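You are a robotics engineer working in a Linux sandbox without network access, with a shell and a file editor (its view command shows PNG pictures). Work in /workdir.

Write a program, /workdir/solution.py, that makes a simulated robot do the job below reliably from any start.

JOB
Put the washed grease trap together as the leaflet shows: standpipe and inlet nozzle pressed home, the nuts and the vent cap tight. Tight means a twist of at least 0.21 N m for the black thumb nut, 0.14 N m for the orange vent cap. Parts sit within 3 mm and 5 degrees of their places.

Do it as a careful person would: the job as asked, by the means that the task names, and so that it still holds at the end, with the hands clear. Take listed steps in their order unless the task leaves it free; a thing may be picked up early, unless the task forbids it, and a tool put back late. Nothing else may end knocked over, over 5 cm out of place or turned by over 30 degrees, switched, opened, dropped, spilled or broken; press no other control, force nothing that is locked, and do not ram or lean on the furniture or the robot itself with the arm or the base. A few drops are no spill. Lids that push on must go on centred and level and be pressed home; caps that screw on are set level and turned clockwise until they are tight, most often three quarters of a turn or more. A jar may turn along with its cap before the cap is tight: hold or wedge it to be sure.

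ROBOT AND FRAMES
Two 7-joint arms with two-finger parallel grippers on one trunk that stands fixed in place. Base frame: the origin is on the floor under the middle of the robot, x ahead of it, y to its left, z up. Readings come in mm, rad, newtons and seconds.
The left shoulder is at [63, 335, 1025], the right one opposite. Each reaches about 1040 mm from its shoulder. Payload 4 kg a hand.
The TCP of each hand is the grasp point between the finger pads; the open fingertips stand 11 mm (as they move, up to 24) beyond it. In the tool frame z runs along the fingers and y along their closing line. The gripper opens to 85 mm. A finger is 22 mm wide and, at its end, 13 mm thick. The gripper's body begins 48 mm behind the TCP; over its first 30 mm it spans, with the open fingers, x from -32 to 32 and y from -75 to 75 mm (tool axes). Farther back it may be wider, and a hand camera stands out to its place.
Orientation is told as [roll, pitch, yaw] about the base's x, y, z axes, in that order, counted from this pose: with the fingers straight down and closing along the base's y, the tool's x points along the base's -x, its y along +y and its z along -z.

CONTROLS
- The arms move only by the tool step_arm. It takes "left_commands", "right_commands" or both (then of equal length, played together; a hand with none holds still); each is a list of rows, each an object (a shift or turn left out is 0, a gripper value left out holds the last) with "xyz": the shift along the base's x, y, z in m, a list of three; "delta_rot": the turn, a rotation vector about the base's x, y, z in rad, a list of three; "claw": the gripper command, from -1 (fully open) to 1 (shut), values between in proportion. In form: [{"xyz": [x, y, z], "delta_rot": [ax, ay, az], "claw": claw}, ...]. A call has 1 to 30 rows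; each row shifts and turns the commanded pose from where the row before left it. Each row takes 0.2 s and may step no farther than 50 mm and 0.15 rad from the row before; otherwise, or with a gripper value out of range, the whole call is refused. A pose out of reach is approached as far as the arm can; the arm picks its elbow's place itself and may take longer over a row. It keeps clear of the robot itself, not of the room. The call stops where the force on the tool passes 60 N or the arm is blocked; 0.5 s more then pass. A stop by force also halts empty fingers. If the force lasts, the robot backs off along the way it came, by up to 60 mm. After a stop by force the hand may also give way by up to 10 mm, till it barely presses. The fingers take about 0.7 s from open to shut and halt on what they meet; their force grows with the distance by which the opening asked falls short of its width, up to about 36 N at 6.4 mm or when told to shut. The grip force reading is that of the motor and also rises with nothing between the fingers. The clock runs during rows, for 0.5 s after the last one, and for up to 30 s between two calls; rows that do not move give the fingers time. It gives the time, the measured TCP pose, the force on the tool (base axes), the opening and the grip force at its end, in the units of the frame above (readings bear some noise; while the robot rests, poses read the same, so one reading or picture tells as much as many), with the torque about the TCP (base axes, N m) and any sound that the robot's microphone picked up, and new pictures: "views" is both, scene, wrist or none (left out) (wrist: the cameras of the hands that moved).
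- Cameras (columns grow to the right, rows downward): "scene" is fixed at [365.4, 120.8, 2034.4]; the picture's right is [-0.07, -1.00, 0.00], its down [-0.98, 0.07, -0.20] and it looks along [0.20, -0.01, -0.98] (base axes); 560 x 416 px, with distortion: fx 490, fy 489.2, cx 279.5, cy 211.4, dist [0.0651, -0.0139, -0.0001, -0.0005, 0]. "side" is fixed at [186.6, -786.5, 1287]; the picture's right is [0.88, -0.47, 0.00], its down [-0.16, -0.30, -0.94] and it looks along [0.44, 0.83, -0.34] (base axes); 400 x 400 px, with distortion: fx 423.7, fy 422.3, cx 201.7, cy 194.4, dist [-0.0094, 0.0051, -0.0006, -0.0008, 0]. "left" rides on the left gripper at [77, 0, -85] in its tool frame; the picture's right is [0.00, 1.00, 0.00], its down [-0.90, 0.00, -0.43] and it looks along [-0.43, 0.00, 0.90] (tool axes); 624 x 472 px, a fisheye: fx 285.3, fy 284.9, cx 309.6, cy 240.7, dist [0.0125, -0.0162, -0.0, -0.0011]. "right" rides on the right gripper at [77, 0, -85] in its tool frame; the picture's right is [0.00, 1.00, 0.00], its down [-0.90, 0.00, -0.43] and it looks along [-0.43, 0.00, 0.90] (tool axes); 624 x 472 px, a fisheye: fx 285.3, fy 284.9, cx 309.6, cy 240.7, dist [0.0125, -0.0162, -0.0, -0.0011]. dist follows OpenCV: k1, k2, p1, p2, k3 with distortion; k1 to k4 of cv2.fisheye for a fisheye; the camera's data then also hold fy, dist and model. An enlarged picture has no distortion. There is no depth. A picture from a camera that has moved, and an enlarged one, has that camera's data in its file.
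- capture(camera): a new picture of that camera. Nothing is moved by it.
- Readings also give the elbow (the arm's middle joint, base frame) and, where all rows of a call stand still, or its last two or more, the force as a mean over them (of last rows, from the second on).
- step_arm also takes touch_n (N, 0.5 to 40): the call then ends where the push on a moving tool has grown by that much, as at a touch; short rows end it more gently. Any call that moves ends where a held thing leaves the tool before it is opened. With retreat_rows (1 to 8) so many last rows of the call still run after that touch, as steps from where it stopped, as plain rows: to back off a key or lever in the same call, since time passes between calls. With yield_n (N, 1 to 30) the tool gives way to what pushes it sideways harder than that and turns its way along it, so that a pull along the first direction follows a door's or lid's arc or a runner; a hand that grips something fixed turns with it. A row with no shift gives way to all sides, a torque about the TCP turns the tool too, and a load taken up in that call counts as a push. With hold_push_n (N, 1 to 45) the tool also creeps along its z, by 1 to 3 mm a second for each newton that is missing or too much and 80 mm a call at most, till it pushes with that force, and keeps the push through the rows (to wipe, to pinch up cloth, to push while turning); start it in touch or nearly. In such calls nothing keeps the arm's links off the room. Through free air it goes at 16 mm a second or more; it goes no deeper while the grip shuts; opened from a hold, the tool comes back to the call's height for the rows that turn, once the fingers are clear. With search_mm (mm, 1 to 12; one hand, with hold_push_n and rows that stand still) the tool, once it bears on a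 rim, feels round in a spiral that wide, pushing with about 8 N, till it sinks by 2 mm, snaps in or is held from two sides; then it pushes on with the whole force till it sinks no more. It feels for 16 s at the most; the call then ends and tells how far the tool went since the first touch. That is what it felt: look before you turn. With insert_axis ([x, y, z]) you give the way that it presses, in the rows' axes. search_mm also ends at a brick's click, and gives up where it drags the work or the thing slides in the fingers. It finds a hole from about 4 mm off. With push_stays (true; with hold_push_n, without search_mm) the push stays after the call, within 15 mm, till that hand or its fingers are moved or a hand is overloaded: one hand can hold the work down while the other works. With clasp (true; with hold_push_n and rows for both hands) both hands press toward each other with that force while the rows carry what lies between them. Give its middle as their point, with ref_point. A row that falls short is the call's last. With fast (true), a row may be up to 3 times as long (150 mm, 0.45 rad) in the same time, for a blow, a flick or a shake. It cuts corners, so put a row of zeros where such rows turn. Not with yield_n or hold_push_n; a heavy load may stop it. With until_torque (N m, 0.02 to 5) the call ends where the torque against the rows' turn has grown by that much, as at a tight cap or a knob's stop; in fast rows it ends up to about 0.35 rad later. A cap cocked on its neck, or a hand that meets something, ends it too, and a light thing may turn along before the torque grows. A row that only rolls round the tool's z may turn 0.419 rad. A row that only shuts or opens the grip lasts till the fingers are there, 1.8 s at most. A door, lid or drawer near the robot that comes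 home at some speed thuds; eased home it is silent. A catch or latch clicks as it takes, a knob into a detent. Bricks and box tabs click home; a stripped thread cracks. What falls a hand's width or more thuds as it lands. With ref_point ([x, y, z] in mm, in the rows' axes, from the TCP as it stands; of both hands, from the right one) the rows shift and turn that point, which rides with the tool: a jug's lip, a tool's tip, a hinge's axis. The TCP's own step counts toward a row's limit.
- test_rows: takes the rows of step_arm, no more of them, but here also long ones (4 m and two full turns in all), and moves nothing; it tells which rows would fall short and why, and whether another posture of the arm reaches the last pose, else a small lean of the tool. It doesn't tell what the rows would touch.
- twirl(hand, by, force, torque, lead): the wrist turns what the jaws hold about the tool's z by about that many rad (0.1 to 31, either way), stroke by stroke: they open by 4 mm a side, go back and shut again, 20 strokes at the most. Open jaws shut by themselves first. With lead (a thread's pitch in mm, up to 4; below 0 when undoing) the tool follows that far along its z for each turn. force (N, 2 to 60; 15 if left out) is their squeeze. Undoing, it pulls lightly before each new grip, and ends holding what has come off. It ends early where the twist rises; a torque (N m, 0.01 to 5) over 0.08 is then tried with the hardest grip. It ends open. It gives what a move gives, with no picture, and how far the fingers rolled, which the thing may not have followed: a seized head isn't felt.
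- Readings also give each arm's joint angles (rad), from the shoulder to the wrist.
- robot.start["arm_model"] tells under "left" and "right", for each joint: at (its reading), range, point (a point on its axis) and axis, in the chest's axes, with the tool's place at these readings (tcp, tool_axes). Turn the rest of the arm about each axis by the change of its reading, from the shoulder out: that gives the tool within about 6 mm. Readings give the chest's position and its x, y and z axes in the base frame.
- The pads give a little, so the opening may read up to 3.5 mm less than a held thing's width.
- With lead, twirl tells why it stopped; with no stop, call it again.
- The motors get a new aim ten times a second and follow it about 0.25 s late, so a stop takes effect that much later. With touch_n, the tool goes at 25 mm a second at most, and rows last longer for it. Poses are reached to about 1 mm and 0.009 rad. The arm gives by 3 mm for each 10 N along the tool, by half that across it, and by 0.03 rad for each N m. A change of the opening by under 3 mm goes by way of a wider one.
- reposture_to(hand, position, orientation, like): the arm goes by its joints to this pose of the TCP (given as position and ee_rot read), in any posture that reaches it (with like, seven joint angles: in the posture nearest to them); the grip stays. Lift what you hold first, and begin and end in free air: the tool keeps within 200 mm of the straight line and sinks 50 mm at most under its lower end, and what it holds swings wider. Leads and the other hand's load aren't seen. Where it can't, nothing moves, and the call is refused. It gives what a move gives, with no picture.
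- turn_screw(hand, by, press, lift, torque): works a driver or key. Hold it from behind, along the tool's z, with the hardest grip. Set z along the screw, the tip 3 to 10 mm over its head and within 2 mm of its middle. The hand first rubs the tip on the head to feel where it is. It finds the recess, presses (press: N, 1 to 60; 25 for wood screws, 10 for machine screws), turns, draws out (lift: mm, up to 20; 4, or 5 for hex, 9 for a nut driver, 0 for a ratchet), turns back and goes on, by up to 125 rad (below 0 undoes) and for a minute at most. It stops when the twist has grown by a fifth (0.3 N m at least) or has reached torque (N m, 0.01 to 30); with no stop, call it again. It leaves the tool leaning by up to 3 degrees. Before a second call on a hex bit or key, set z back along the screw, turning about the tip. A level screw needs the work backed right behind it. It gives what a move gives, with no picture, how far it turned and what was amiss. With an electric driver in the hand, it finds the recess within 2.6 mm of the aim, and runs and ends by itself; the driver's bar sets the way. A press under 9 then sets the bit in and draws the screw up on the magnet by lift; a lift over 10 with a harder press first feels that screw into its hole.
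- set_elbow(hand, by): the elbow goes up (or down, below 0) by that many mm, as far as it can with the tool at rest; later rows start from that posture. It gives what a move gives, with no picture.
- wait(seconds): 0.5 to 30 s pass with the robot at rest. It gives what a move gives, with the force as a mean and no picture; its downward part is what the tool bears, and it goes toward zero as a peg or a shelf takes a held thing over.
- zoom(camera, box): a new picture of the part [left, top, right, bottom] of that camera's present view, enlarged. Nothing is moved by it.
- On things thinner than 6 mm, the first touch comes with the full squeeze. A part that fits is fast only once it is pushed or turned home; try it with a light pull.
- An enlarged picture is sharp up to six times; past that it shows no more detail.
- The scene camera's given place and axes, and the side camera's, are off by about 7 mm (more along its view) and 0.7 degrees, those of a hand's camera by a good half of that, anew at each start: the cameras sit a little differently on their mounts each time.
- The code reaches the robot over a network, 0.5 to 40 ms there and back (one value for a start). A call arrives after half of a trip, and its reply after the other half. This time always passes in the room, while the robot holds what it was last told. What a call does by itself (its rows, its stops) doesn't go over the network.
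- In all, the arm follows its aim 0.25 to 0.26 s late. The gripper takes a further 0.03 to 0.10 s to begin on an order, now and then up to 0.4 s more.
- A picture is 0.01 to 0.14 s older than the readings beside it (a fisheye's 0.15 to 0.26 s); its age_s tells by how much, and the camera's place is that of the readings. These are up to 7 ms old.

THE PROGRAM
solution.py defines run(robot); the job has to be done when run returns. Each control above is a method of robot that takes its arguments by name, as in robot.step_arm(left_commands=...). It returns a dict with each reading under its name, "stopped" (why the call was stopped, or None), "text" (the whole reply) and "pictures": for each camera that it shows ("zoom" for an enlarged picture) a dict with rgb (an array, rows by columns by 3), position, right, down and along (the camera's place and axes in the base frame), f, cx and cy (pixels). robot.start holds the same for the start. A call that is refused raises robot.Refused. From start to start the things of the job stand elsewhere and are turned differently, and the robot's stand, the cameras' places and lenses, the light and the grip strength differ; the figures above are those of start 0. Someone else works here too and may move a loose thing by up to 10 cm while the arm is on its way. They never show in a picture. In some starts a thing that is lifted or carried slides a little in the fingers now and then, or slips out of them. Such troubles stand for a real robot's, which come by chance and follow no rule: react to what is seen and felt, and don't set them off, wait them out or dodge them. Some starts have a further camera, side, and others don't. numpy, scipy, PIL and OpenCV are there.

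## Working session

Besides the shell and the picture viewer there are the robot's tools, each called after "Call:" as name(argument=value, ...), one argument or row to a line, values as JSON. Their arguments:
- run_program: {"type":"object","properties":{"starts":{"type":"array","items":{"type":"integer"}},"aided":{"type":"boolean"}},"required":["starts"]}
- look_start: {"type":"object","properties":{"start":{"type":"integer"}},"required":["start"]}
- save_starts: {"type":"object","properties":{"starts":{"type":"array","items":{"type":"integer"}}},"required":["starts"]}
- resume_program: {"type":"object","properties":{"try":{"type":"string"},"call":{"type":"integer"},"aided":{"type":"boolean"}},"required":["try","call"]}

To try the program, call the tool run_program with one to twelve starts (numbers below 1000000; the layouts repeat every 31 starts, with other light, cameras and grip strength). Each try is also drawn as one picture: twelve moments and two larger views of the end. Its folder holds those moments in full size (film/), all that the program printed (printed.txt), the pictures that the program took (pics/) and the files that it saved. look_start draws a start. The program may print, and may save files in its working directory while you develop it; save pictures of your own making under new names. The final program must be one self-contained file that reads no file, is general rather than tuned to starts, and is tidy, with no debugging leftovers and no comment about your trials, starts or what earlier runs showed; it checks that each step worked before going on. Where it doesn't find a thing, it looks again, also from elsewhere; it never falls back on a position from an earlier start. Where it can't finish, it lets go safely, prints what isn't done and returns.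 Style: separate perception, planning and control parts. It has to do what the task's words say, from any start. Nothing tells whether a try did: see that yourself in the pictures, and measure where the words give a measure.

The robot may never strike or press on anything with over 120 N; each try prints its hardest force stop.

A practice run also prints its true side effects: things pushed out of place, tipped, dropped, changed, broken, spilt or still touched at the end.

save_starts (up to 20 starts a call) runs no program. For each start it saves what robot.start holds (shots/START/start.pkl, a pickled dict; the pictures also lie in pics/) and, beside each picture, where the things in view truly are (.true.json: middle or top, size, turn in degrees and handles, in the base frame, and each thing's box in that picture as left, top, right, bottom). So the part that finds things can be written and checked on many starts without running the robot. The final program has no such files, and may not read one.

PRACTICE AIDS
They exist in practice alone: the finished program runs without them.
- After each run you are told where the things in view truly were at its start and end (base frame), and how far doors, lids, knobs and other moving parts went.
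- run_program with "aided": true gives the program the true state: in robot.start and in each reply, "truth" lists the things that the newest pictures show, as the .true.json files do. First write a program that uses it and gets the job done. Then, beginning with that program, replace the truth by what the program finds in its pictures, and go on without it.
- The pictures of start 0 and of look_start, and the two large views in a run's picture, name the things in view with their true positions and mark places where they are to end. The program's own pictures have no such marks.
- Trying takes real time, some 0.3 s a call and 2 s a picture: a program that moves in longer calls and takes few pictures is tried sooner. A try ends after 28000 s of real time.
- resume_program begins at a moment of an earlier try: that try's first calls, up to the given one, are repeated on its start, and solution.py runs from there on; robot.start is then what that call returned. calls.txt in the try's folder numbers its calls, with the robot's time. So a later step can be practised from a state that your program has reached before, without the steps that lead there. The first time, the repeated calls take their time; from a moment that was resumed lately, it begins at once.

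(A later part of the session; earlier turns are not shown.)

```bash
cd /workdir; cat dev/p1_geom.py dev/p2_shapes.py
```

```text
"""Puts the grease trap together as its leaflet shows.

The file has five parts: geometry, the shapes of the parts, perception, planning
and control; the job at the end strings them together. Lengths are in mm, angles
in rad, and a pose is a 4 x 4 matrix in the robot's base frame.
"""
import copy
import functools
import itertools
from dataclasses import dataclass, field

import cv2
import numpy as np
from scipy.ndimage import gaussian_filter1d, map_coordinates
from scipy.optimize import least_squares
from scipy.spatial.transform import Rotation

# ---------------------------------------------------------------------------
# Geometry
# ---------------------------------------------------------------------------

HANDS = ("left", "right")
UP = np.array([0.0, 0.0, 1.0])
DEG = np.pi / 180
FINGERS_DOWN = np.diag([1.0, -1.0, -1.0])
READING_ZERO = np.diag([-1.0, 1.0, -1.0])


class Failure(Exception):
    """A step did not work; the message says which and how."""


def other_hand(hand):
    return HANDS[1 - HANDS.index(hand)]


def unit(v):
    v = np.asarray(v, float)
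    return v / np.maximum(np.linalg.norm(v, axis=-1, keepdims=True), 1e-9)


def length(v):
    return float(np.linalg.norm(v))


def wrap(angle):
    return (angle + np.pi) % (2 * np.pi) - np.pi


def bearing(v):
    return float(np.arctan2(v[1], v[0]))


def rotation(vector):
    return cv2.Rodrigues(np.asarray(vector, float))[0]


def turn_between(a, b):
    """The rotation vector, in base axes, that takes pose a to pose b."""
    return Rotation.from_matrix(b[:3, :3] @ a[:3, :3].T).as_rotvec()


def pose(axes=np.eye(3), place=(0, 0, 0)):
    matrix = np.eye(4)
    matrix[:3, :3] = axes
    matrix[:3, 3] = place
    return matrix


def level(x=0.0, y=0.0, z=0.0, yaw=0.0):
    return pose(rotation(UP * yaw), (x, y, z))


def inverse(frame):
    return pose(frame[:3, :3].T, -frame[:3, :3].T @ frame[:3, 3])


def apply(frame, points):
    return np.asarray(points, float) @ frame[:3, :3].T + frame[:3, 3]


def shifted(frame, shift):
    return pose(frame[:3, :3], frame[:3, 3] + shift)


def raised(frame, height):
    return shifted(frame, UP * height)


def turned(frame, vector, about):
    """The pose after a turn (a rotation vector in base axes) about a point."""
    turn = rotation(vector)
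    return pose(turn @ frame[:3, :3], about + turn @ (frame[:3, 3] - about))


def yaw_of(frame):
    return bearing(frame[:3, 0])


def upright(frame):
    return level(*frame[:3, 3], yaw_of(frame))


def tilt_of(frame):
    return float(np.arccos(np.clip(frame[2, 2], -1, 1)))


def tool_axes(heading, lean=0.0):
    """Fingers down, the camera on the side of heading, the fingers leaning that way."""
    return rotation(UP * heading) @ rotation([0, -lean, 0]) @ FINGERS_DOWN


def between(a, b, share):
    axes = rotation(turn_between(a, b) * share) @ a[:3, :3]
    return pose(axes, a[:3, 3] + share * (b[:3, 3] - a[:3, 3]))


# ---------------------------------------------------------------------------
# Shapes. A part's frame lies in the middle of its foot, with z up. The tank's
# and the lid's x points to the outlet (red) end; a baffle's x is across it.
# ---------------------------------------------------------------------------

BENCH = 840.0
TANK_FLOOR = 7.0
FLANGE = 125.2
SLOTS = (-34.0, 4.0, 42.0)
SPIGOT = 88.0
STUDS = [(-105.0, -84.0), (105.0, 84.0), (-105.0, 84.0), (105.0, -84.0)]
STUD_TOP = 144.0
LID_PLATE = 6.0
INLET = -83.2
VENT = 88.0


@dataclass
class Solid:
    """A box, or an upright cylinder inscribed in that box."""

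    frame: np.ndarray
    half: np.ndarray
    round: bool = False

    def at(self, frame):
        return Solid(frame @ self.frame, self.half, self.round)

    def extent(self):
        """The half sizes of the box round it, along the axes that it is given in."""
        return np.abs(self.frame[:3, :3]) @ self.half

    def corners(self):
        if self.round:
            angles = np.arange(40) * np.pi / 20
            plan = np.column_stack([np.cos(angles), np.sin(angles)])
        else:
            plan = np.array([[1, 1], [-1, 1], [-1, -1], [1, -1]])
        points = [np.column_stack([plan, np.full(len(plan), z)]) for z in (-1, 1)]
        return apply(self.frame, np.vstack(points) * self.half)

    def skin(self, pitch=9.0):
        """Points spread over the surface."""
        counts = np.ceil(2 * self.half / pitch).astype(int) + 1
        grid = np.array(list(itertools.product(*[np.linspace(-1, 1, n) for n in counts])))
        grid = grid[np.abs(grid).max(axis=1) > 0.999]
        if self.round:
            square = np.abs(grid[:, :2]).max(axis=1, keepdims=True)
            grid[:, :2] = unit(grid[:, :2]) * square
        return apply(self.frame, grid * self.half)

    def distance(self, points):
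        local = np.abs((points - self.frame[:3, 3]) @ self.frame[:3, :3])
        if self.round:
            radial = np.hypot(local[:, 0], local[:, 1]) - self.half[0]
            over = np.column_stack([radial, local[:, 2] - self.half[2]])
        else:
            over = local - self.half
        return np.linalg.norm(np.maximum(over, 0), axis=1) + np.minimum(over.max(axis=1), 0)

    def hides(self, eye, ways):
        """Which of the ways from the eye (one in each column) pass through this solid's box."""
        axes = self.frame[:3, :3]
        start, ways = (eye - self.frame[:3, 3]) @ axes, axes.T @ ways + 1e-9
        one, other = (-self.half - start)[:, None] / ways, (self.half - start)[:, None] / ways
        enter = np.minimum(one, other).max(axis=0)
        leave = np.maximum(one, other).min(axis=0)
        return (enter < leave) & (enter > 0) & (enter < 0.995)


def box(x, y, z):
    low, high = np.array([sorted(x), sorted(y), sorted(z)], float).T
    return Solid(pose(place=(low + high) / 2), (high - low) / 2)


def cylinder(radius, z, x=0.0, y=0.0):
    half = np.array([radius, radius, (z[1] - z[0]) / 2])
    return Solid(level(x, y, (z[0] + z[1]) / 2), half, round=True)


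@dataclass
class Piece:
    """A convex piece of a part, with the colour by which its outline shows."""

    solid: Solid
    colour: str
    mark: bool = False


@dataclass
class Grip:
    """How a part is gripped: its width between the pads, how far the fingertips reach
    below its top, its yaw of the closing line (None for a round part), and by how much
    the fingers may stay higher where a rim is in their way."""

    width: float
    bite: float
    across: float = None
    spare: float = 0.0

    @property
    def wide(self):
        return max(self.width + 18, 28)

    @property
    def loose(self):
        return self.width + 11


@dataclass(eq=False)
class Kind:
    """How a kind of thing looks, the room that it takes and how it is gripped.
    Symmetry counts the yaws at which it looks the same (0 if round); spots are points with
    their colours; least is how many outline points must be in view to know it; sway is how
    far it may lean about its y where it stands; deck is where other parts can stand on it."""

    name: str
    pieces: list
    height: float
    grip: Grip = None
    symmetry: int = 0
    bulk: list = field(default_factory=list)
    spots: list = None
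    least: int = 25
    sway: float = 0.0
    deck: Solid = None

    def __post_init__(self):
        self.bulk = self.bulk + [piece.solid for piece in self.pieces if not piece.mark]
        if self.spots is None:
            self.spots = [(apply(piece.solid.frame, [0, 0, 0.7 * piece.solid.half[2]]),
                           piece.colour) for piece in self.pieces[:1]]
        self.spot = np.asarray(self.spots[0][0], float)

    def corners(self):
        return np.vstack([piece.solid.corners() for piece in self.pieces])

    def carrying(self, kind, frame):
        """How this kind looks with a part on it at a pose."""
        whole = copy.copy(self)
        whole.pieces = self.pieces + [Piece(piece.solid.at(frame), piece.colour, piece.mark)
                                      for piece in kind.pieces]
        return whole

    def yaws(self, step=6 * DEG):
        return np.arange(0, 2 * np.pi / self.symmetry - 1e-6, step)


def hole(radius, z, colour, x=0.0, y=0.0):
    return Piece(cylinder(radius, (z, z), x, y), colour, mark=True)


def rim(x, y, width, z):
    """Four walls of this width, just inside the rectangle of these half sizes."""
    return ([box((side * x, side * (x - width)), (-y, y), z) for side in (-1, 1)]
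            + [box((-x, x), (side * y, side * (y - width)), z) for side in (-1, 1)])


def sticker(x, colour):
    return Piece(box(x, (-50, 50), (FLANGE, FLANGE)), colour, mark=True)


TANK = Kind("tank", [sticker((131, 148), "red"), sticker((-148, -131), "blue")], FLANGE,
            symmetry=1, least=150, deck=box((-115, 115), (-60, 60), (0, TANK_FLOOR)),
            bulk=rim(150, 95, 24, (0, FLANGE - 1))
            + [cylinder(3, (FLANGE, STUD_TOP), x, y) for x, y in STUDS]
            + [box((x - 7, x + 7), (59 * side, 71 * side), (TANK_FLOOR, 112))
               for x in SLOTS for side in (-1, 1)])
GREEN = Kind("green baffle", [Piece(box((-2, 2), (-18, 18), (60, 114.5)), "green"),
                              Piece(box((-2, 2), (-69, 69), (0, 69)), "green")],
             115, Grip(4, 26, across=0), symmetry=2, sway=0.05)
YELLOW = Kind("yellow baffle", [Piece(box((-2, 2), (-69, 69), (30, 115)), "yellow")],
              115, Grip(4, 26, across=0), symmetry=2, sway=0.05,
              bulk=[box((-2, 2), (-69, 69), (0, 30))])
PIPE = Kind("standpipe", [Piece(cylinder(15.9, (0, 87.5)), "white"), hole(12.5, 88, "any")],
            88, Grip(31.5, 27))
BELL = Kind("siphon bell", [Piece(cylinder(22, (0, 50.5)), "red")], 52, Grip(43.5, 25))
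BASKET = Kind("strainer basket", [Piece(box((-4.8, 4.8), (-66, 66), (44, 62.5)), "black")],
              63, Grip(10, 16, across=0), symmetry=2, bulk=[box((-39, 39), (-67.5, 67.5), (0, 44))],
              spots=[((0, y, 60), "black") for y in (0, -50, 50, -25, 25)])
LID = Kind("lid", [Piece(box((-39.7, 39.7), (-7.5, 7.5), (LID_PLATE, 31)), "black"),
                   Piece(cylinder(20, (LID_PLATE, 16), INLET), "blue")]
           + [hole(4, LID_PLATE, "hole", x, y) for x, y in STUDS],
           31, Grip(16, 19, across=90 * DEG), symmetry=1,
           deck=box((-150, 150), (-95, 95), (0, LID_PLATE)),
           bulk=[box((-150, 150), (-95, 95), (0, LID_PLATE - 1)), cylinder(4, (0, 19), VENT)],
           spots=[((INLET - 17, 0, 15), "blue")] + [((x, 0, 27), "black") for x in (0, -30, 30)])
NUT = Kind("thumb nut", [Piece(cylinder(14.15, (4, 17)), "black"), hole(3.3, 17, "any")],
           17, Grip(29.4, 13.5, spare=7))
CAP = Kind("vent cap", [Piece(cylinder(14.75, (2, 18.3)), "orange")],
           19, Grip(29.7, 15, spare=7))
NOZZLE = Kind("inlet nozzle", [Piece(cylinder(15.2, (17, 52)), "blue"),
                               Piece(cylinder(13.3, (0, 13)), "blue"),
                               Piece(cylinder(20, (12, 18)), "blue"), hole(11, 54.5, "black")],
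              55, Grip(31.2, 28))

TRAY = Kind("blue tray", [Piece(box((-160, 160), (-162.5, 162.5), (9, 9)), "blue", mark=True)],
            12, symmetry=2, bulk=rim(160, 162.5, 3.5, (0, 12)), spots=[((155, 0, 9), "blue")])
TRAY_SPOTS = [level(x, y, 3.5) for x in (-100, 0, 100) for y in (-100, 0, 100)]
SHEET = box((-210, 210), (-1, 1), (0, 297)).at(pose(rotation([-26.4 * DEG, 0, 0]), (0, 0, 4)))
LEAFLET = Kind("leaflet", [Piece(SHEET, "white")], 270, symmetry=1, least=200,
               spots=[(apply(SHEET.frame, [x, 0, z]), "white")
                      for z in (130, 40) for x in (198, -198)])
RACK_POSTS = [box((-11, 11), (46 * side, 69 * side), (0, 30)) for side in (-1, 1)]


def fingertip(opening):
    """How far the fingertips stand beyond the TCP."""
    return np.sqrt(57.5 ** 2 - (opening / 2 - 5.5) ** 2) - 33


def finger_solids(opening):
    gap, tip = opening / 2, fingertip(opening)
    solids = []
    for side in (-1, 1):
        solids += [box((-11, 11), (gap * side, (gap + 13) * side), (tip - 38, tip)),
                   box((-14, 14), (gap * side, (gap + 21) * side), (tip - 46, tip - 30)),
                   box((-20, 20), (gap * side, (gap + 32) * side), (tip - 60, tip - 42))]
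    return solids


def hand_solids(opening):
    """The gripper and the wrist in the tool frame, without the camera."""
    knuckle = max(opening / 2 + 32, 62)
    return finger_solids(opening) + [box((-20, 20), (-knuckle, knuckle), (-90, -44)),
                                     box((-32, 32), (-42, 42), (-78, -48)),
                                     cylinder(42, (-150, -78)), cylinder(48, (-330, -150))]


CAMERA_BODY = box((30, 102), (-24, 24), (-150, -74))
```

```bash
cd /workdir; cat dev/p3_see.py
```

```text
# ---------------------------------------------------------------------------
# Perception
# ---------------------------------------------------------------------------

HUES = {"red": (0, 11), "orange": (21, 9), "yellow": (49, 11), "green": (140, 30),
        "blue": (216, 28)}
CAMERA_ERROR = np.array([4.0, 4.0, 6.0, 0.007, 0.007, 0.007])


def nudge(six):
    """A small shift and turn as a pose."""
    return pose(rotation(six[3:]), six[:3])


def white_balance(rgb):
    """Gains that make the steel and the tiles grey."""
    pixels = rgb[::3, ::3].reshape(-1, 3).astype(np.float32)
    pixels = pixels[(pixels.min(axis=1) > 45) & (pixels.max(axis=1) < 190)]
    pixels = pixels[np.ptp(pixels, axis=1) < 0.25 * pixels.max(axis=1)]
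    if len(pixels) < 200:
        return np.ones(3, np.float32)
    return 1 / np.median(pixels / pixels.mean(axis=1, keepdims=True), axis=0)


class Camera:
    """What is known of a camera beyond its given data: its colour cast and mounting error."""

    def __init__(self, picture):
        self.picture = picture
        self.gains = white_balance(picture["rgb"])
        self.gauge(np.zeros(6))

    def gauge(self, error):
        self.error = error
        self.offset = nudge(error)


class Screens:
    """Solids that may stand between an eye and what it looks at."""

    def __init__(self, solids):
        self.solids = list(solids)
        self.middles = np.array([solid.frame[:3, 3] for solid in solids]).reshape(-1, 3)
        self.radii = np.array([length(solid.half) for solid in solids])

    def hide(self, eye, points):
        middle = points.mean(axis=0)
        way = middle - eye
        share = np.clip((self.middles - eye) @ way / (way @ way), 0, 1)
        beside = np.linalg.norm(self.middles - eye - share[:, None] * way, axis=1)
        near = beside < self.radii + np.linalg.norm(points - middle, axis=1).max()
        ways = np.ascontiguousarray((points - eye).T)
        hidden = np.zeros(len(points), bool)
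        for solid in itertools.compress(self.solids, near):
            hidden |= solid.hides(eye, ways)
        return hidden


class View:
    """A picture with its camera's geometry, and the solids that stand in its way."""

    def __init__(self, picture, camera, screens=()):
        self.data = picture
        self.camera = camera
        self.screens = Screens(screens)
        self.rgb = picture["rgb"].astype(np.float32) * camera.gains
        axes = np.column_stack([picture[name] for name in ("right", "down", "along")])
        self.given = pose(Rotation.from_matrix(axes).as_matrix(), picture["position"])
        self.channels = {}

    @property
    def frame(self):
        return self.given @ self.camera.offset

    @property
    def eye(self):
        return self.frame[:3, 3]

    def behind(self, solids):
        """The same picture, with further solids in its way."""
        view = copy.copy(self)
        view.screens = Screens(self.screens.solids + solids)
        return view

    def project(self, points, frame=None):
        """The pixels of points; those behind the camera land far outside the picture."""
        frame = self.frame if frame is None else frame
        local = (np.asarray(points) - frame[:3, 3]) @ frame[:3, :3]
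        depth = np.maximum(local[..., 2], 1e-3)
        x, y = local[..., 0] / depth, local[..., 1] / depth
        data = self.data
        if data.get("model") == "fisheye":
            radius = np.maximum(np.hypot(x, y), 1e-9)
            angle = np.arctan(radius)
            scale = angle * np.polyval([*data["dist"][::-1], 1], angle ** 2) / radius
            scale = np.where(angle < 1.08, scale, 100.0)
            x, y = x * scale, y * scale
        elif data.get("model") == "radial":
            k1, k2, p1, p2, k3 = data["dist"]
            r2 = np.minimum(x * x + y * y, 1.0)
            scale = 1 + r2 * (k1 + r2 * (k2 + r2 * k3))
            x, y = (x * scale + 2 * p1 * x * y + p2 * (r2 + 2 * x * x),
                    y * scale + p1 * (r2 + 2 * y * y) + 2 * p2 * x * y)
        return np.stack([data["cx"] + data["f"] * x,
                         data["cy"] + data.get("fy", data["f"]) * y], axis=-1)

    def contains(self, pixels, border=3):
        rows, columns = self.rgb.shape[:2]
        return ((pixels > border) & (pixels < [columns - 1 - border, rows - 1 - border])).all(-1)

    def sees(self, points):
        seen = self.contains(self.project(points))
        if seen.any():
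            seen[seen] = ~self.screens.hide(self.eye, points[seen])
        return seen

    def pixels_per_mm(self, point):
        return self.data["f"] / length(point - self.eye)

    def channel(self, colour, latitude=1.6):
        """An image that is high where that colour is; a clear step in it is about 0.5."""
        if (colour, latitude) not in self.channels:
            if colour in HUES:
                hue, saturation, value = cv2.split(cv2.cvtColor(self.rgb, cv2.COLOR_RGB2HSV))
                middle, spread = HUES[colour]
                off = ((hue - middle + 180) % 360 - 180) / (spread * latitude)
                image = saturation * value / (value + 20) * np.exp(-0.5 * off ** 4)
            elif colour == "white":
                image = np.log(self.rgb.min(axis=2) + 15)
            elif colour == "hole":
                image = -np.log(self.rgb[..., 0] + 15)
            else:
                image = -np.log(self.rgb.max(axis=2) + 15)
            self.channels[colour, latitude] = image.astype(np.float32)
        return self.channels[colour, latitude]

    def has_colour(self, points, colour):
        """Which points fall on that colour, or within a few pixels of it."""
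        key = (colour, "patches")
        if key not in self.channels:
            image = self.channel(colour, 1.0)
            if colour not in HUES:
                image = image - cv2.blur(image, (71, 71))
            self.channels[key] = cv2.dilate(image, np.ones((5, 5))) > 0.17
        return lookup(self.channels[key], self.project(points))

    def steps(self, colour):
        """The height of the steps in a channel along columns and rows, blurred over 2.5 mm."""
        key = (colour, "steps")
        if key not in self.channels:
            blur = max(1.0, 2.5 * self.data["f"] / (self.eye[2] - BENCH))
            rows, columns = np.gradient(cv2.GaussianBlur(self.channel(colour), (0, 0), blur))
            self.channels[key] = 2.5 * blur * np.dstack([columns, rows])
        return self.channels[key]


def lookup(image, pixels):
    """The image's values at the nearest pixels."""
    index = np.clip(np.rint(pixels), 0, np.array(image.shape[1::-1]) - 1).astype(int)
    return image[index[..., 1], index[..., 0]]


@dataclass
class Outline:
    """Points along a part's outline in one view: in the part's frame, with their
    outward normals in the picture and the colours by which they show."""

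    points: np.ndarray
    normals: np.ndarray
    colours: np.ndarray


def outline(view, kind, frame, spacing=2.5):
    """The visible outline of a part that lies at this pose."""
    pieces = []
    for piece in kind.pieces:
        corners = piece.solid.corners()
        pixels = np.clip(view.project(apply(frame, corners)), -1e5, 1e5).astype(np.float32)
        order = cv2.convexHull(pixels, returnPoints=False)[:, 0]
        pieces.append((piece, corners[order], pixels[order]))
    points, normals, colours = [np.zeros((0, 3))], [np.zeros((0, 2))], []
    from_above = apply(inverse(frame), view.eye)[2]
    for piece, loop, hull in pieces:
        if len(loop) < 3 or (piece.mark and from_above < loop[0, 2] + 5):
            continue
        sides = np.roll(loop, -1, axis=0) - loop
        ends = np.cumsum(np.linalg.norm(sides, axis=1))
        count = max(16, int(ends[-1] / spacing))
        run = (np.arange(count) + 0.5) * ends[-1] / count
        index = np.searchsorted(ends, run)
        tangent = unit(sides[index])
        local = loop[index] + sides[index] - tangent * (ends[index] - run)[:, None]
        pixels = view.project(apply(frame, local))
        along = unit(view.project(apply(frame, local + 0.1 * tangent)) - pixels)
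        normal = np.column_stack([along[:, 1], -along[:, 0]])
        if cv2.contourArea(hull, oriented=True) < 0:
            normal = -normal
        keep = view.sees(apply(frame, local))
        for other, other_loop, other_hull in pieces:
            lower = piece.mark and loop[0, 2] > other_loop[:, 2].max() - 1
            if other is not piece and not other.mark and not lower and len(other_hull) > 2:
                outside = pixels + 1.5 * normal
                keep &= [cv2.pointPolygonTest(other_hull, (float(u), float(v)), False) < 0
                         for u, v in outside]
        points.append(local[keep])
        normals.append(normal[keep])
        colours += [piece.colour] * int(keep.sum())
    return Outline(np.vstack(points), np.vstack(normals), np.array(colours))


def find_edges(view, line, frame, reach):
    """For each outline point, the best edge within reach (pixels) along its normal,
    and whether there is one."""
    pixels = view.project(apply(frame, line.points))
    steps = np.arange(-reach - 2, reach + 2.01, 0.5)
    probes = pixels[:, None] + steps[:, None] * line.normals[:, None]
    fall = np.zeros(probes.shape[:2])
    for colour in set(line.colours):
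        mine = line.colours == colour
        profile = map_coordinates(view.channel(colour), [probes[mine, :, 1], probes[mine, :, 0]],
                                  order=1, mode="nearest")
        slope = -2 * gaussian_filter1d(profile, 1.6, axis=1, order=1, mode="nearest")
        fall[mine] = np.maximum(slope, -slope * {"any": 1.0, "white": 0.7}.get(colour, 0.0))
    liked = fall * (1 - 0.4 * (steps / (reach + 2)) ** 2)
    best = np.argmax(liked[:, 2:-2], axis=1) + 2
    edges = pixels + steps[best, None] * line.normals
    return sharpened(view, edges, line.normals), fall[np.arange(len(best)), best] > 0.022


def sharpened(view, edges, normals):
    """Moves rough edge points to where the picture itself changes fastest."""
    steps = np.arange(-4, 4.01, 0.5)
    probes = (edges[:, None] + steps[:, None] * normals[:, None]).astype(np.float32)
    profile = cv2.remap(view.rgb, probes[..., 0], probes[..., 1], cv2.INTER_LINEAR,
                        borderMode=cv2.BORDER_REPLICATE)
    slope = gaussian_filter1d(profile, 1.4, axis=1, order=1, mode="nearest")
    change = unit(profile[:, 11:14].mean(axis=1) - profile[:, 3:6].mean(axis=1))
    steep = (slope * change[:, None]).sum(axis=2)
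    best = np.argmax(steep[:, 5:-5], axis=1) + 5
    before, peak, after = (steep[np.arange(len(best)), best + k] for k in (-1, 0, 1))
    fine = np.clip(0.25 * (before - after) / np.minimum(before - 2 * peak + after, -1e-6), -.5, .5)
    return edges + (steps[best] + fine)[:, None] * normals


@dataclass
class Fit:
    """A pose found in pictures, the share of the visible outline that bears it out,
    and how many outline points were visible."""

    frame: np.ndarray
    support: float
    count: int

    def good(self, support=0.6, count=20):
        return self.support >= support and self.count >= count


def match(views, kind, frame, reach_mm):
    """The edges that belong to a part's outline in each view."""
    matches = []
    for view in views:
        line = outline(view, kind, frame)
        if len(line.points):
            scale = view.pixels_per_mm(apply(frame, line.points.mean(axis=0)))
            edges, found = find_edges(view, line, frame, float(np.clip(reach_mm * scale, 2, 60)))
            matches.append((view, line, edges, found, scale))
    return matches


def misfit(matches, frame, camera_frame=lambda view: None):
    """How far, in mm, each found edge lies off the outline."""
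    errors = [np.zeros(0)]
    for view, line, edges, found, scale in matches:
        pixels = view.project(apply(frame, line.points[found]), camera_frame(view))
        errors.append(((pixels - edges[found]) * line.normals[found]).sum(axis=1) / scale)
    return np.concatenate(errors)


def judged(views, kind, frame):
    matches = match(views, kind, frame, 2.0)
    count = sum(len(line.points) for _, line, *_ in matches)
    close = sum(int((np.abs(misfit([m], frame)) < max(1.1, 1.3 / m[4])).sum()) for m in matches)
    return Fit(frame, close / max(count, 1), count)


def robust(errors, scale):
    """Errors weighed so that least squares on them shrugs off stray edges."""
    return np.sign(errors) * np.sqrt(np.log1p((errors / scale) ** 2))


def fit(views, kind, frame, freedom, reaches=(6, 3, 1.5, 1.0), pivot=None):
    """Refines a part's pose on its outline. Freedom gives how far it may be off along
    and about the pivot's axes; the pivot is the part's own frame if left out."""
    pivot = frame if pivot is None else pivot
    freedom = np.asarray(freedom, float)
    free = np.flatnonzero(freedom)
    held = inverse(pivot) @ frame

    def placed(values):
        six = np.zeros(6)
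        six[free] = values * freedom[free]
        return pivot @ nudge(six) @ held

    values = np.zeros(len(free))
    for reach in reaches:
        matches = match(views, kind, placed(values), reach)
        values = least_squares(
            lambda v: np.concatenate([robust(misfit(matches, placed(v)), max(reach / 3, 0.4)), v]),
            values, diff_step=None, max_nfev=12).x
    return judged(views, kind, placed(values))


def calibrate(views, tank):
    """Finds the mounting errors of the views' cameras together with the tank's pose."""
    cameras = list({id(view.camera): view.camera for view in views}.values())

    def unpack(values):
        errors = values[3:].reshape(-1, 6) * CAMERA_ERROR
        frame = tank @ level(values[0], values[1], 0, values[2] / 140)
        return frame, {id(camera): error for camera, error in zip(cameras, errors)}

    def residuals(values, matches, scale):
        frame, errors = unpack(values)
        off = misfit(matches, frame, lambda view: view.given @ nudge(errors[id(view.camera)]))
        return np.concatenate([robust(off, scale), values[3:]])

    values = np.concatenate([np.zeros(3)] + [camera.error / CAMERA_ERROR for camera in cameras])
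    for reach in (12, 8, 5, 3, 1.5, 1.0):
        matches = match(views, TANK, unpack(values)[0], reach)
        values = least_squares(residuals, values, args=(matches, max(reach / 3, 0.4)),
                               max_nfev=20).x
        for camera in cameras:
            camera.gauge(unpack(values)[1][id(camera)])
    return judged(views, TANK, unpack(values)[0])


def grid(frame, half_x, half_y, pitch=4.0):
    """Places on the bench in a rectangle round a frame."""
    x, y = np.meshgrid(np.arange(-half_x, half_x, pitch), np.arange(-half_y, half_y, pitch))
    flat = level(*frame[:2, 3], BENCH + 2, yaw_of(frame))
    return apply(flat, np.column_stack([x.ravel(), y.ravel(), np.zeros(x.size)]))


def outline_scores(views, kind, frame, shifts):
    """How well the outline runs along edges when the part is shifted by each of the shifts."""
    total, count = np.zeros(len(shifts)), 0
    for view in views:
        line = outline(view, kind, frame, spacing=5.0)
        pixels = view.project(apply(frame, line.points) + shifts[:, None])
        count += len(line.points)
        for colour in set(line.colours):
            mine = line.colours == colour
            fall = -(lookup(view.steps(colour), pixels[:, mine]) * line.normals[mine]).sum(axis=2)
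            total += np.tanh((np.abs(fall) if colour == "any" else fall) / 0.3).sum(axis=1)
    return total / (count + 40) * (2 * count >= kind.least)


def nearest_views(views, point, count=4):
    """The views that show most of what is round a point."""
    seeing = [view for view in views if view.contains(view.project(point), border=-40)]
    return sorted(seeing, key=lambda view: -view.pixels_per_mm(point)
                  * (1.0 if view.sees(point[None])[0] else 0.7))[:count]


def coloured(views, points, colour):
    """Which points have that colour in most of the views that see them, and which are seen."""
    seen = np.array([view.sees(points) for view in views])
    hits = seen & np.array([view.has_colour(points, colour) for view in views])
    return hits.sum(axis=0) >= 0.6 * seen.sum(axis=0), seen.any(axis=0)


def likely_poses(views, kind, places, yaws, count):
    """The best few poses that have the part's first spot over one of the places."""
    places = places[np.logical_and(*coloured(views, places + UP * kind.spot[2], kind.spots[0][1]))]
    scored = []
    for yaw in yaws:
        offset = level(yaw=yaw) @ level(-kind.spot[0], -kind.spot[1])
        kept = places
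        for point, colour in kind.spots[1:]:
            kept = kept[coloured(views, kept + apply(offset, point), colour)[0]]
        tiles = np.floor(kept[:, :2] / 70)
        for tile in np.unique(tiles, axis=0):
            group = kept[(tiles == tile).all(axis=1)]
            middle = group.mean(axis=0)
            frame = shifted(offset, middle)
            near = nearest_views(views, middle + UP * kind.spot[2])
            scores = outline_scores(near, kind, frame, group - middle)
            scored += [(scores[i], shifted(offset, group[i]))
                       for i in np.argsort(-scores)[:25] if scores[i] > 0.08]
    poses, spacing = [], 18 if kind.symmetry else 9
    for _, frame in sorted(scored, key=lambda entry: -entry[0]):
        if len(poses) < count and not any(alike(kind, frame, other, spacing) for other in poses):
            poses.append(frame)
    return poses


def alike(kind, a, b, distance, angle=40 * DEG):
    """Whether two poses of a part are nearly the same."""
    turn = wrap(kind.symmetry * (yaw_of(a) - yaw_of(b))) / max(kind.symmetry, 1)
    return length((a - b)[:2, 3]) < distance and abs(turn) < angle


def apart(kind, a, b):
    """How far the points of a part lie apart, at the most, in two poses."""
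    corners = kind.corners()
    return float(np.linalg.norm(apply(a, corners) - apply(b, corners), axis=1).max())


def standing(kind, sideways, height):
    """The freedom of a part that stands on something level."""
    return [sideways, sideways, height, 0, kind.sway, sideways / 70 if kind.symmetry else 0]


def search(views, kind, places, count=1, yaws=None, height=3.0):
    """Fits of up to count things of a kind that stand on these places, the best first."""
    if not views:
        return []
    yaws = kind.yaws() if yaws is None else yaws
    span = np.abs(kind.corners()).max()
    reaches = (0.12 * span,) * bool(span > 80) + (7, 4, 2, 1.2)
    tries = count + 4 if kind.symmetry else 4 * count + 12
    fits = [fit(nearest_views(views, apply(frame, kind.spot)), kind, frame,
                standing(kind, 10, height), reaches)
            for frame in likely_poses(views, kind, places, yaws, tries)]
    found = []
    for one in sorted(fits, key=lambda one: -one.support * one.count / (one.count + 25)):
        new = not any(alike(kind, one.frame, other.frame, 25, np.pi) for other in found)
        if new and one.good(0.5, kind.least):
            found.append(one)
    for view in views:
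        view.channels.clear()
    return found[:count]
```

```bash
cd /workdir; cat dev/p4_kin.py dev/p5_plan.py
```

```text
# ---------------------------------------------------------------------------
# Planning: what an arm reaches, how it grips a part and by which way it goes
# ---------------------------------------------------------------------------

CAMERA_PLACE = np.array([77.0, 0.0, -85.0])
CAMERA_LOOK = unit([-0.43, 0.0, 0.9028])
MOST_BEND = 1.98


class Reach:
    """One arm as two links and a wrist, with its elbow up."""

    def __init__(self, start, hand):
        model = start["arm_model"][hand]
        points = np.array(model["point"]) + start["chest position"]
        tcp = np.array(model["tcp"]) + start["chest position"]
        self.shoulder = points[1]
        self.upper = length(points[3] - points[1])
        self.fore = length(points[5] - points[3])
        self.longest = self.upper + self.fore - 9
        self.hand_length = length(tcp - points[5])
        self.side = 1 if hand == "left" else -1
        self.other_shoulder = self.shoulder * [1, -1, 1]

    def wrist(self, tool):
        return tool[:3, 3] - self.hand_length * tool[:3, 2]

    def elbow(self, tool):
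        span = self.wrist(tool) - self.shoulder
        far = min(length(span), self.upper + self.fore - 0.01)
        along = (far ** 2 + self.upper ** 2 - self.fore ** 2) / (2 * far)
        way = unit(span)
        lift = np.sqrt(max(self.upper ** 2 - along ** 2, 0.0))
        return self.shoulder + along * way + lift * unit(UP - way[2] * way)

    def angles(self, tool):
        """The arm's stretch, the bend of its wrist and the roll of its last joint."""
        wrist = self.wrist(tool)
        forearm = unit(wrist - self.elbow(tool))
        z, y = tool[:3, 2], tool[:3, 1]
        hinge = unit(np.cross(z, forearm))
        bend = np.arccos(np.clip(forearm @ z, -1, 1))
        if np.cross(wrist - self.shoulder, UP) @ hinge < 0:
            bend = -bend
        roll = np.arctan2(np.cross(hinge, y) @ z, hinge @ y)
        return length(wrist - self.shoulder), float(bend), float(roll)

    def slack(self, tool):
        """Room to the nearest limit, in mm or the like; below zero is out of reach."""
        stretch, bend, roll = self.angles(tool)
        return min(self.longest - stretch, stretch - 330, 200 * (MOST_BEND - bend),
                   200 * (bend - 0.35), 100 * (2.35 - abs(roll)),
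                   length((self.wrist(tool) - self.other_shoulder)[:2]) - 185)

    def facing(self, point):
        return bearing(np.asarray(point)[:2] - self.shoulder[:2])

    def joints(self, tool):
        """Joint angles near those that reach the pose with the elbow up."""
        stretch, bend, roll = self.angles(tool)
        upper = self.elbow(tool) - self.shoulder
        cosine = (stretch ** 2 - self.upper ** 2 - self.fore ** 2) / (2 * self.upper * self.fore)
        swing = self.facing(self.wrist(tool))
        pitch = np.arctan2(upper[:2] @ [np.cos(swing), np.sin(swing)], upper[2])
        return [-self.side * swing, float(pitch), 0.0, float(np.arccos(np.clip(cosine, -1, 1))),
                0.0, bend, self.side * roll]

    def drawn_in(self, tool):
        """The pose, moved level toward the shoulder as far as it takes to reach it."""
        for _ in range(150):
            stretch, bend, _ = self.angles(tool)
            if stretch <= self.longest and bend <= MOST_BEND:
                break
            tool = shifted(tool, 2 * unit((self.shoulder - self.wrist(tool)) * [1, 1, 0]))
        return tool

    def upright_arm(self, tool):
        """The pose, shifted to where the upper arm stands nearly upright."""
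        wrist = self.wrist(tool)
        return shifted(tool, apply(level(*self.shoulder, self.facing(wrist)), [355, 0, 445]) - wrist)

    def split(self, tool):
        """A tool's axes as a lean and a heading that is wound as the last joint is."""
        z = tool[:3, 2]
        lean = unit(np.cross(-UP, z)) * np.arccos(np.clip(-z[2], -1, 1))
        heading = yaw_of(pose(rotation(-lean) @ tool[:3, :3]))
        ahead = self.facing(self.wrist(tool))
        return lean, ahead + wrap(heading - ahead)

    def line(self, a, b, step=40.0, turn=0.12):
        """Poses from a to b on a straight line, turning the way the last joint allows."""
        (lean_a, heading_a), (lean_b, heading_b) = self.split(a), self.split(b)
        shift = b[:3, 3] - a[:3, 3]
        swing = abs(heading_b - heading_a) + length(lean_b - lean_a)
        count = int(max(1, np.ceil(length(shift) / step), np.ceil(swing / turn)))
        return [pose(rotation(lean_a + s * (lean_b - lean_a))
                     @ tool_axes(heading_a + s * (heading_b - heading_a)), a[:3, 3] + s * shift)
                for s in np.arange(1, count + 1) / count]


def view_pose(target, distance, heading, lean, roll=0.0):
    """The tool pose whose camera looks at a point from a distance."""
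    axes = tool_axes(heading, lean) @ rotation(UP * roll)
    return pose(axes, target - axes @ (CAMERA_PLACE + distance * CAMERA_LOOK))


def lookout(reach, target, distance, lean, swing=0.0, roll=0.0):
    """A pose in reach that looks at the target, leaning more if it has to; else None."""
    for more in np.arange(lean, 66 * DEG, 5 * DEG):
        tool = view_pose(target, distance, reach.facing(target) + swing, more, roll)
        if reach.slack(tool) > 4:
            return tool
    return None


def side_lookout(reach, target):
    """A pose from which a hand, on its own side, watches what the other holds at the target."""
    for distance, swing in itertools.product((400, 480, 560, 680), np.arange(40, -1, -10) * DEG):
        heading = reach.facing(target) - reach.side * swing
        eye = target - distance * tool_axes(heading, 55 * DEG)[:, 2]
        axes = tool_axes(heading, 58 * DEG)
        tool = pose(axes, eye - axes @ CAMERA_PLACE)
        if reach.slack(tool) > 20:
            return tool
    return None


@dataclass(eq=False)
class Thing:
    kind: Kind
    frame: np.ndarray
    fitted: bool = False

    def solids(self):
        return [solid.at(self.frame) for solid in self.kind.bulk]


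class World:
    """The things of the job, what else is in the way, the level spots that may be free,
    the tool's poses at grips that went wrong, and the yaw along the bench."""

    def __init__(self):
        self.things = []
        self.fixtures = []
        self.free_spots = []
        self.bad_grips = []
        self.along = 0.0

    def every(self, kind):
        return [thing for thing in self.things if thing.kind is kind]

    def loose(self, kind):
        return [thing for thing in self.every(kind) if not thing.fitted]

    def base(self):
        """The thing that the next part goes on: the lid once it is on, else the tank."""
        return [thing for thing in self.every(TANK) + self.every(LID) if thing.fitted][-1]

    def move_base(self, frame):
        change = frame @ inverse(self.base().frame)
        for thing in self.things:
            if thing.fitted:
                thing.frame = change @ thing.frame

    def riders(self, thing):
        """The parts that are fitted on top of a thing."""
        return [other for other in self.things if thing.kind is LID and thing.fitted
                and other.fitted and other.frame[2, 3] > thing.frame[2, 3]]

    def looks(self, thing):
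        kind = thing.kind
        for rider in self.riders(thing):
            kind = kind.carrying(rider.kind, inverse(thing.frame) @ rider.frame)
        return kind

    def solids(self, without=None):
        gone = [without] + self.riders(without) if without else []
        return self.fixtures + [solid for thing in self.things if thing not in gone
                                for solid in thing.solids()]

    def standing_room(self, places, decks):
        """Those of the places on the bench where no known thing stands; with decks, also
        those on the tank's floor and on the lid."""
        places = places.copy()
        for thing in sorted(self.things, key=lambda thing: thing.frame[2, 3]):
            local = np.abs(apply(inverse(thing.frame), places * [1, 1, 0])[:, :2])
            size = np.abs(part_points(thing.kind)).max(axis=0)[:2]
            places[(local < size + 2).all(axis=1), 2] = 0
            deck = thing.kind.deck
            if decks and deck:
                places[(local < deck.half[:2]).all(axis=1), 2] = thing.frame[2, 3] + 2 * deck.half[2]
        return places[places[:, 2] > 0]

    def ceiling(self, without=None):
        """The height above which a hand and its load pass over all things of the job."""
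        tops = [thing.frame[2, 3] + thing.kind.height for thing in self.things
                if thing is not without]
        return max(tops + [BENCH + STUD_TOP]) + 18


@functools.lru_cache(None)
def hand_points(opening):
    solids = hand_solids(opening) + [CAMERA_BODY]
    return np.vstack([solid.skin(6 if solid.half.max() < 80 else 14) for solid in solids])


@functools.lru_cache(None)
def swept_points(opening, width):
    """The hand with its fingers both at an opening and shut on a width."""
    shut = [solid.skin(3) for solid in finger_solids(width)[::3] + finger_solids(opening)[::3]]
    return np.vstack([hand_points(opening)] + shut)


@functools.lru_cache(None)
def part_points(kind):
    return np.vstack([solid.skin(8) for solid in kind.bulk])


def clearance(points, solids, most=10.0):
    """The distance from the points to the nearest solid, up to most."""
    room = most
    low, high = points.min(axis=0), points.max(axis=0)
    for solid in solids:
        middle, half = solid.frame[:3, 3], solid.extent() + most
        if (middle - half < high).all() and (middle + half > low).all():
            near = points[(np.abs(points - middle) < half).all(axis=1)]
            room = min(room, solid.distance(near).min(initial=most))
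    return room


def above(solids, frame):
    """The solids that rise beside a part, without those that it stands on."""
    return [solid for solid in solids if solid.frame[2, 3] + solid.extent()[2] > frame[2, 3] + 2]


def route(reach, start, goal, points, ceiling):
    """Poses that rise, cross with all the points (tool frame) above the ceiling, and descend."""

    def aloft(tool):
        return raised(tool, max(0.0, ceiling - (points @ tool[2, :3]).min() - tool[2, 3]))

    if length((goal - start)[:2, 3]) < 15 and length(turn_between(start, goal)) < 0.15:
        poses = reach.line(start, goal, 25)
    else:
        crossing = [aloft(tool) for tool in reach.line(aloft(start), aloft(goal), 35)]
        poses = reach.line(start, aloft(start), 25) + crossing + reach.line(aloft(goal), goal, 25)
    return [reach.drawn_in(tool) for tool in poses]


def grasp_pose(kind, frame, heading, lean, cant=0.0):
    """The tool with its pads on a part's upright axis. It leans about the closing line,
    and is canted about the heading."""
    depth = kind.grip.bite / 2
    height = kind.height - kind.grip.bite + depth * np.cos(lean) + 11 * abs(np.sin(lean))
    pad = frame[:3, 3] + UP * height
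    axes = tool_axes(heading, lean)
    tool = pose(axes, pad - axes[:, 2] * (fingertip(kind.grip.width) - depth))
    return turned(tool, cant * np.array([np.cos(heading), np.sin(heading), 0]), pad)


@dataclass
class Grasp:
    """One way of having a part in the hand where it stands; the fingers stay higher by shy."""

    heading: float
    lean: float
    cant: float
    shy: float
    side: int
    merit: float = 0.0

    def tool(self, kind, frame, canted=True):
        heading = yaw_of(frame) + self.heading
        return grasp_pose(kind, raised(frame, self.shy), heading, self.lean, self.cant * canted)


def grasps(reach, kind, frame, lean, opening, rise, solids, ways=((0.0, 0.0),), bad=()):
    """The best grasps, in any of the ways (cant and shy), that are clear of the solids and
    from which the hand can rise straight. Those that close as a bad one did count less."""
    if kind.grip.across is None:
        headings = np.arange(24) * 15 * DEG
    else:
        headings = kind.grip.across + np.array([90, -90]) * DEG
    points, found = swept_points(opening, kind.grip.width), []
    for (side, heading), (cant, shy) in itertools.product(enumerate(headings), ways):
        grasp = Grasp(heading, lean, cant, shy, side)
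        tool = grasp.tool(kind, frame)
        slack = min(reach.slack(tool), reach.slack(raised(tool, rise)))
        room = clearance(apply(tool, points), solids) if slack >= 0 else 0
        if room >= (0.5 if shy else 2):
            repeats = sum(length((tool - other)[:3, 3]) < 20 and abs(tool[:3, 1] @ other[:3, 1]) > 0.94
                          for other in bad)
            grasp.merit = (8 * np.sqrt(room) + 1.5 * np.sqrt(min(slack, 40)) - 20 * repeats
                           - 1.5 * reach.angles(tool)[2] ** 2 - 70 * abs(cant) - 1.5 * shy)
            found.append(grasp)
    return sorted(found, key=lambda grasp: -grasp.merit)[:4]


@dataclass
class Transfer:
    """How one arm takes a part to a place; spin is the part's yaw there, against the place's."""

    hand: str
    grasp: Grasp
    spin: float


def plan_transfer(reaches, world, thing, frame, goal, entry):
    """The best way to take a thing from a pose to the goal, which it must enter straight
    from entry above; None if no arm can."""
    kind, solids = thing.kind, world.solids(without=thing)
    cants = np.array([0, -4, 4, -8, 8] if kind.symmetry else [0]) * DEG
    leans, ranked = np.arange(0 if kind.symmetry else -35, 51, 5) * DEG, []
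    for (hand, reach), lean in itertools.product(reaches.items(), leans):
        ends = grasps(reach, kind, goal, lean, kind.grip.loose, entry + 8, above(solids, goal))
        if ends:
            ways = [(cant, 0.0) for cant in cants]
            ways += [(0.0, kind.grip.spare)] * bool(kind.grip.spare and abs(lean) < 17 * DEG)
            picks = grasps(reach, kind, frame, lean, kind.grip.wide, 14, above(solids, frame),
                           ways, world.bad_grips)
            ranked += [(pick.merit + end.merit - 14 * abs(lean - 10 * DEG), hand, pick, end)
                       for pick in picks for end in ends
                       if kind.symmetry != 1 or pick.side == end.side]
    for _, hand, pick, end in sorted(ranked, key=lambda option: -option[0])[:25]:
        start, finish = pick.tool(kind, frame), end.tool(kind, goal)
        load = apply(inverse(pick.tool(kind, frame, canted=False)) @ frame, part_points(kind))
        points = np.vstack([hand_points(kind.grip.loose), load])
        way = route(reaches[hand], start, finish, points, world.ceiling(thing))
        aside = [tool for tool in way
                 if min(length((tool - end)[:2, 3]) for end in (start, finish)) > 3]
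        if all(clearance(apply(tool, points), solids) > 3 for tool in aside):
            return Transfer(hand, pick, end.heading - pick.heading)
    return None


def plan_relay(reaches, world, thing, goal, entry):
    """A free spot where the thing can be set down and gripped anew for the goal, and the
    transfer to that spot; None if there is none."""
    solids, spots = world.solids(without=thing), [] if thing.kind.sway else world.free_spots
    for spot in sorted(spots, key=lambda spot: length((spot - goal)[:2, 3])):
        free = clearance(apply(spot, part_points(thing.kind)), above(solids, spot)) > 8
        if free and plan_transfer(reaches, world, thing, spot, goal, entry):
            transfer = plan_transfer(reaches, world, thing, thing.frame, spot, 5)
            if transfer:
                return spot, transfer
    return None


@dataclass
class Stroke:
    """The arc, clockwise from the first heading to the last, on which a hand turns a nut."""

    hand: str
    lean: float
    first: float
    last: float


def plan_stroke(reaches, world, thing, frame):
    """The longest clear arc round a nut or cap that sits at this pose; None if there is none."""
    kind, solids = thing.kind, above(world.solids(without=thing), frame)
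    solids = [solid for solid in solids if solid.distance(frame[None, :3, 3])[0] > 5]
    best, best_merit = None, 0.0
    for (hand, reach), lean in itertools.product(reaches.items(), np.arange(0, 51, 5) * DEG):

        def clear(heading):
            tool = grasp_pose(kind, frame, heading, lean)
            return (reach.slack(tool) > 8 and reach.slack(raised(tool, 20)) > 0
                    and clearance(apply(tool, hand_points(kind.grip.loose)), solids) > 4)

        headings = reach.facing(frame[:3, 3]) + np.arange(110, -111, -10) * DEG
        for arc in [list(arc) for free, arc in itertools.groupby(headings, clear) if free]:
            merit = arc[0] - arc[-1] - 0.8 * lean
            if arc[0] - arc[-1] > 55 * DEG and merit > best_merit:
                best, best_merit = Stroke(hand, lean, arc[0], arc[-1]), merit
    return best
```

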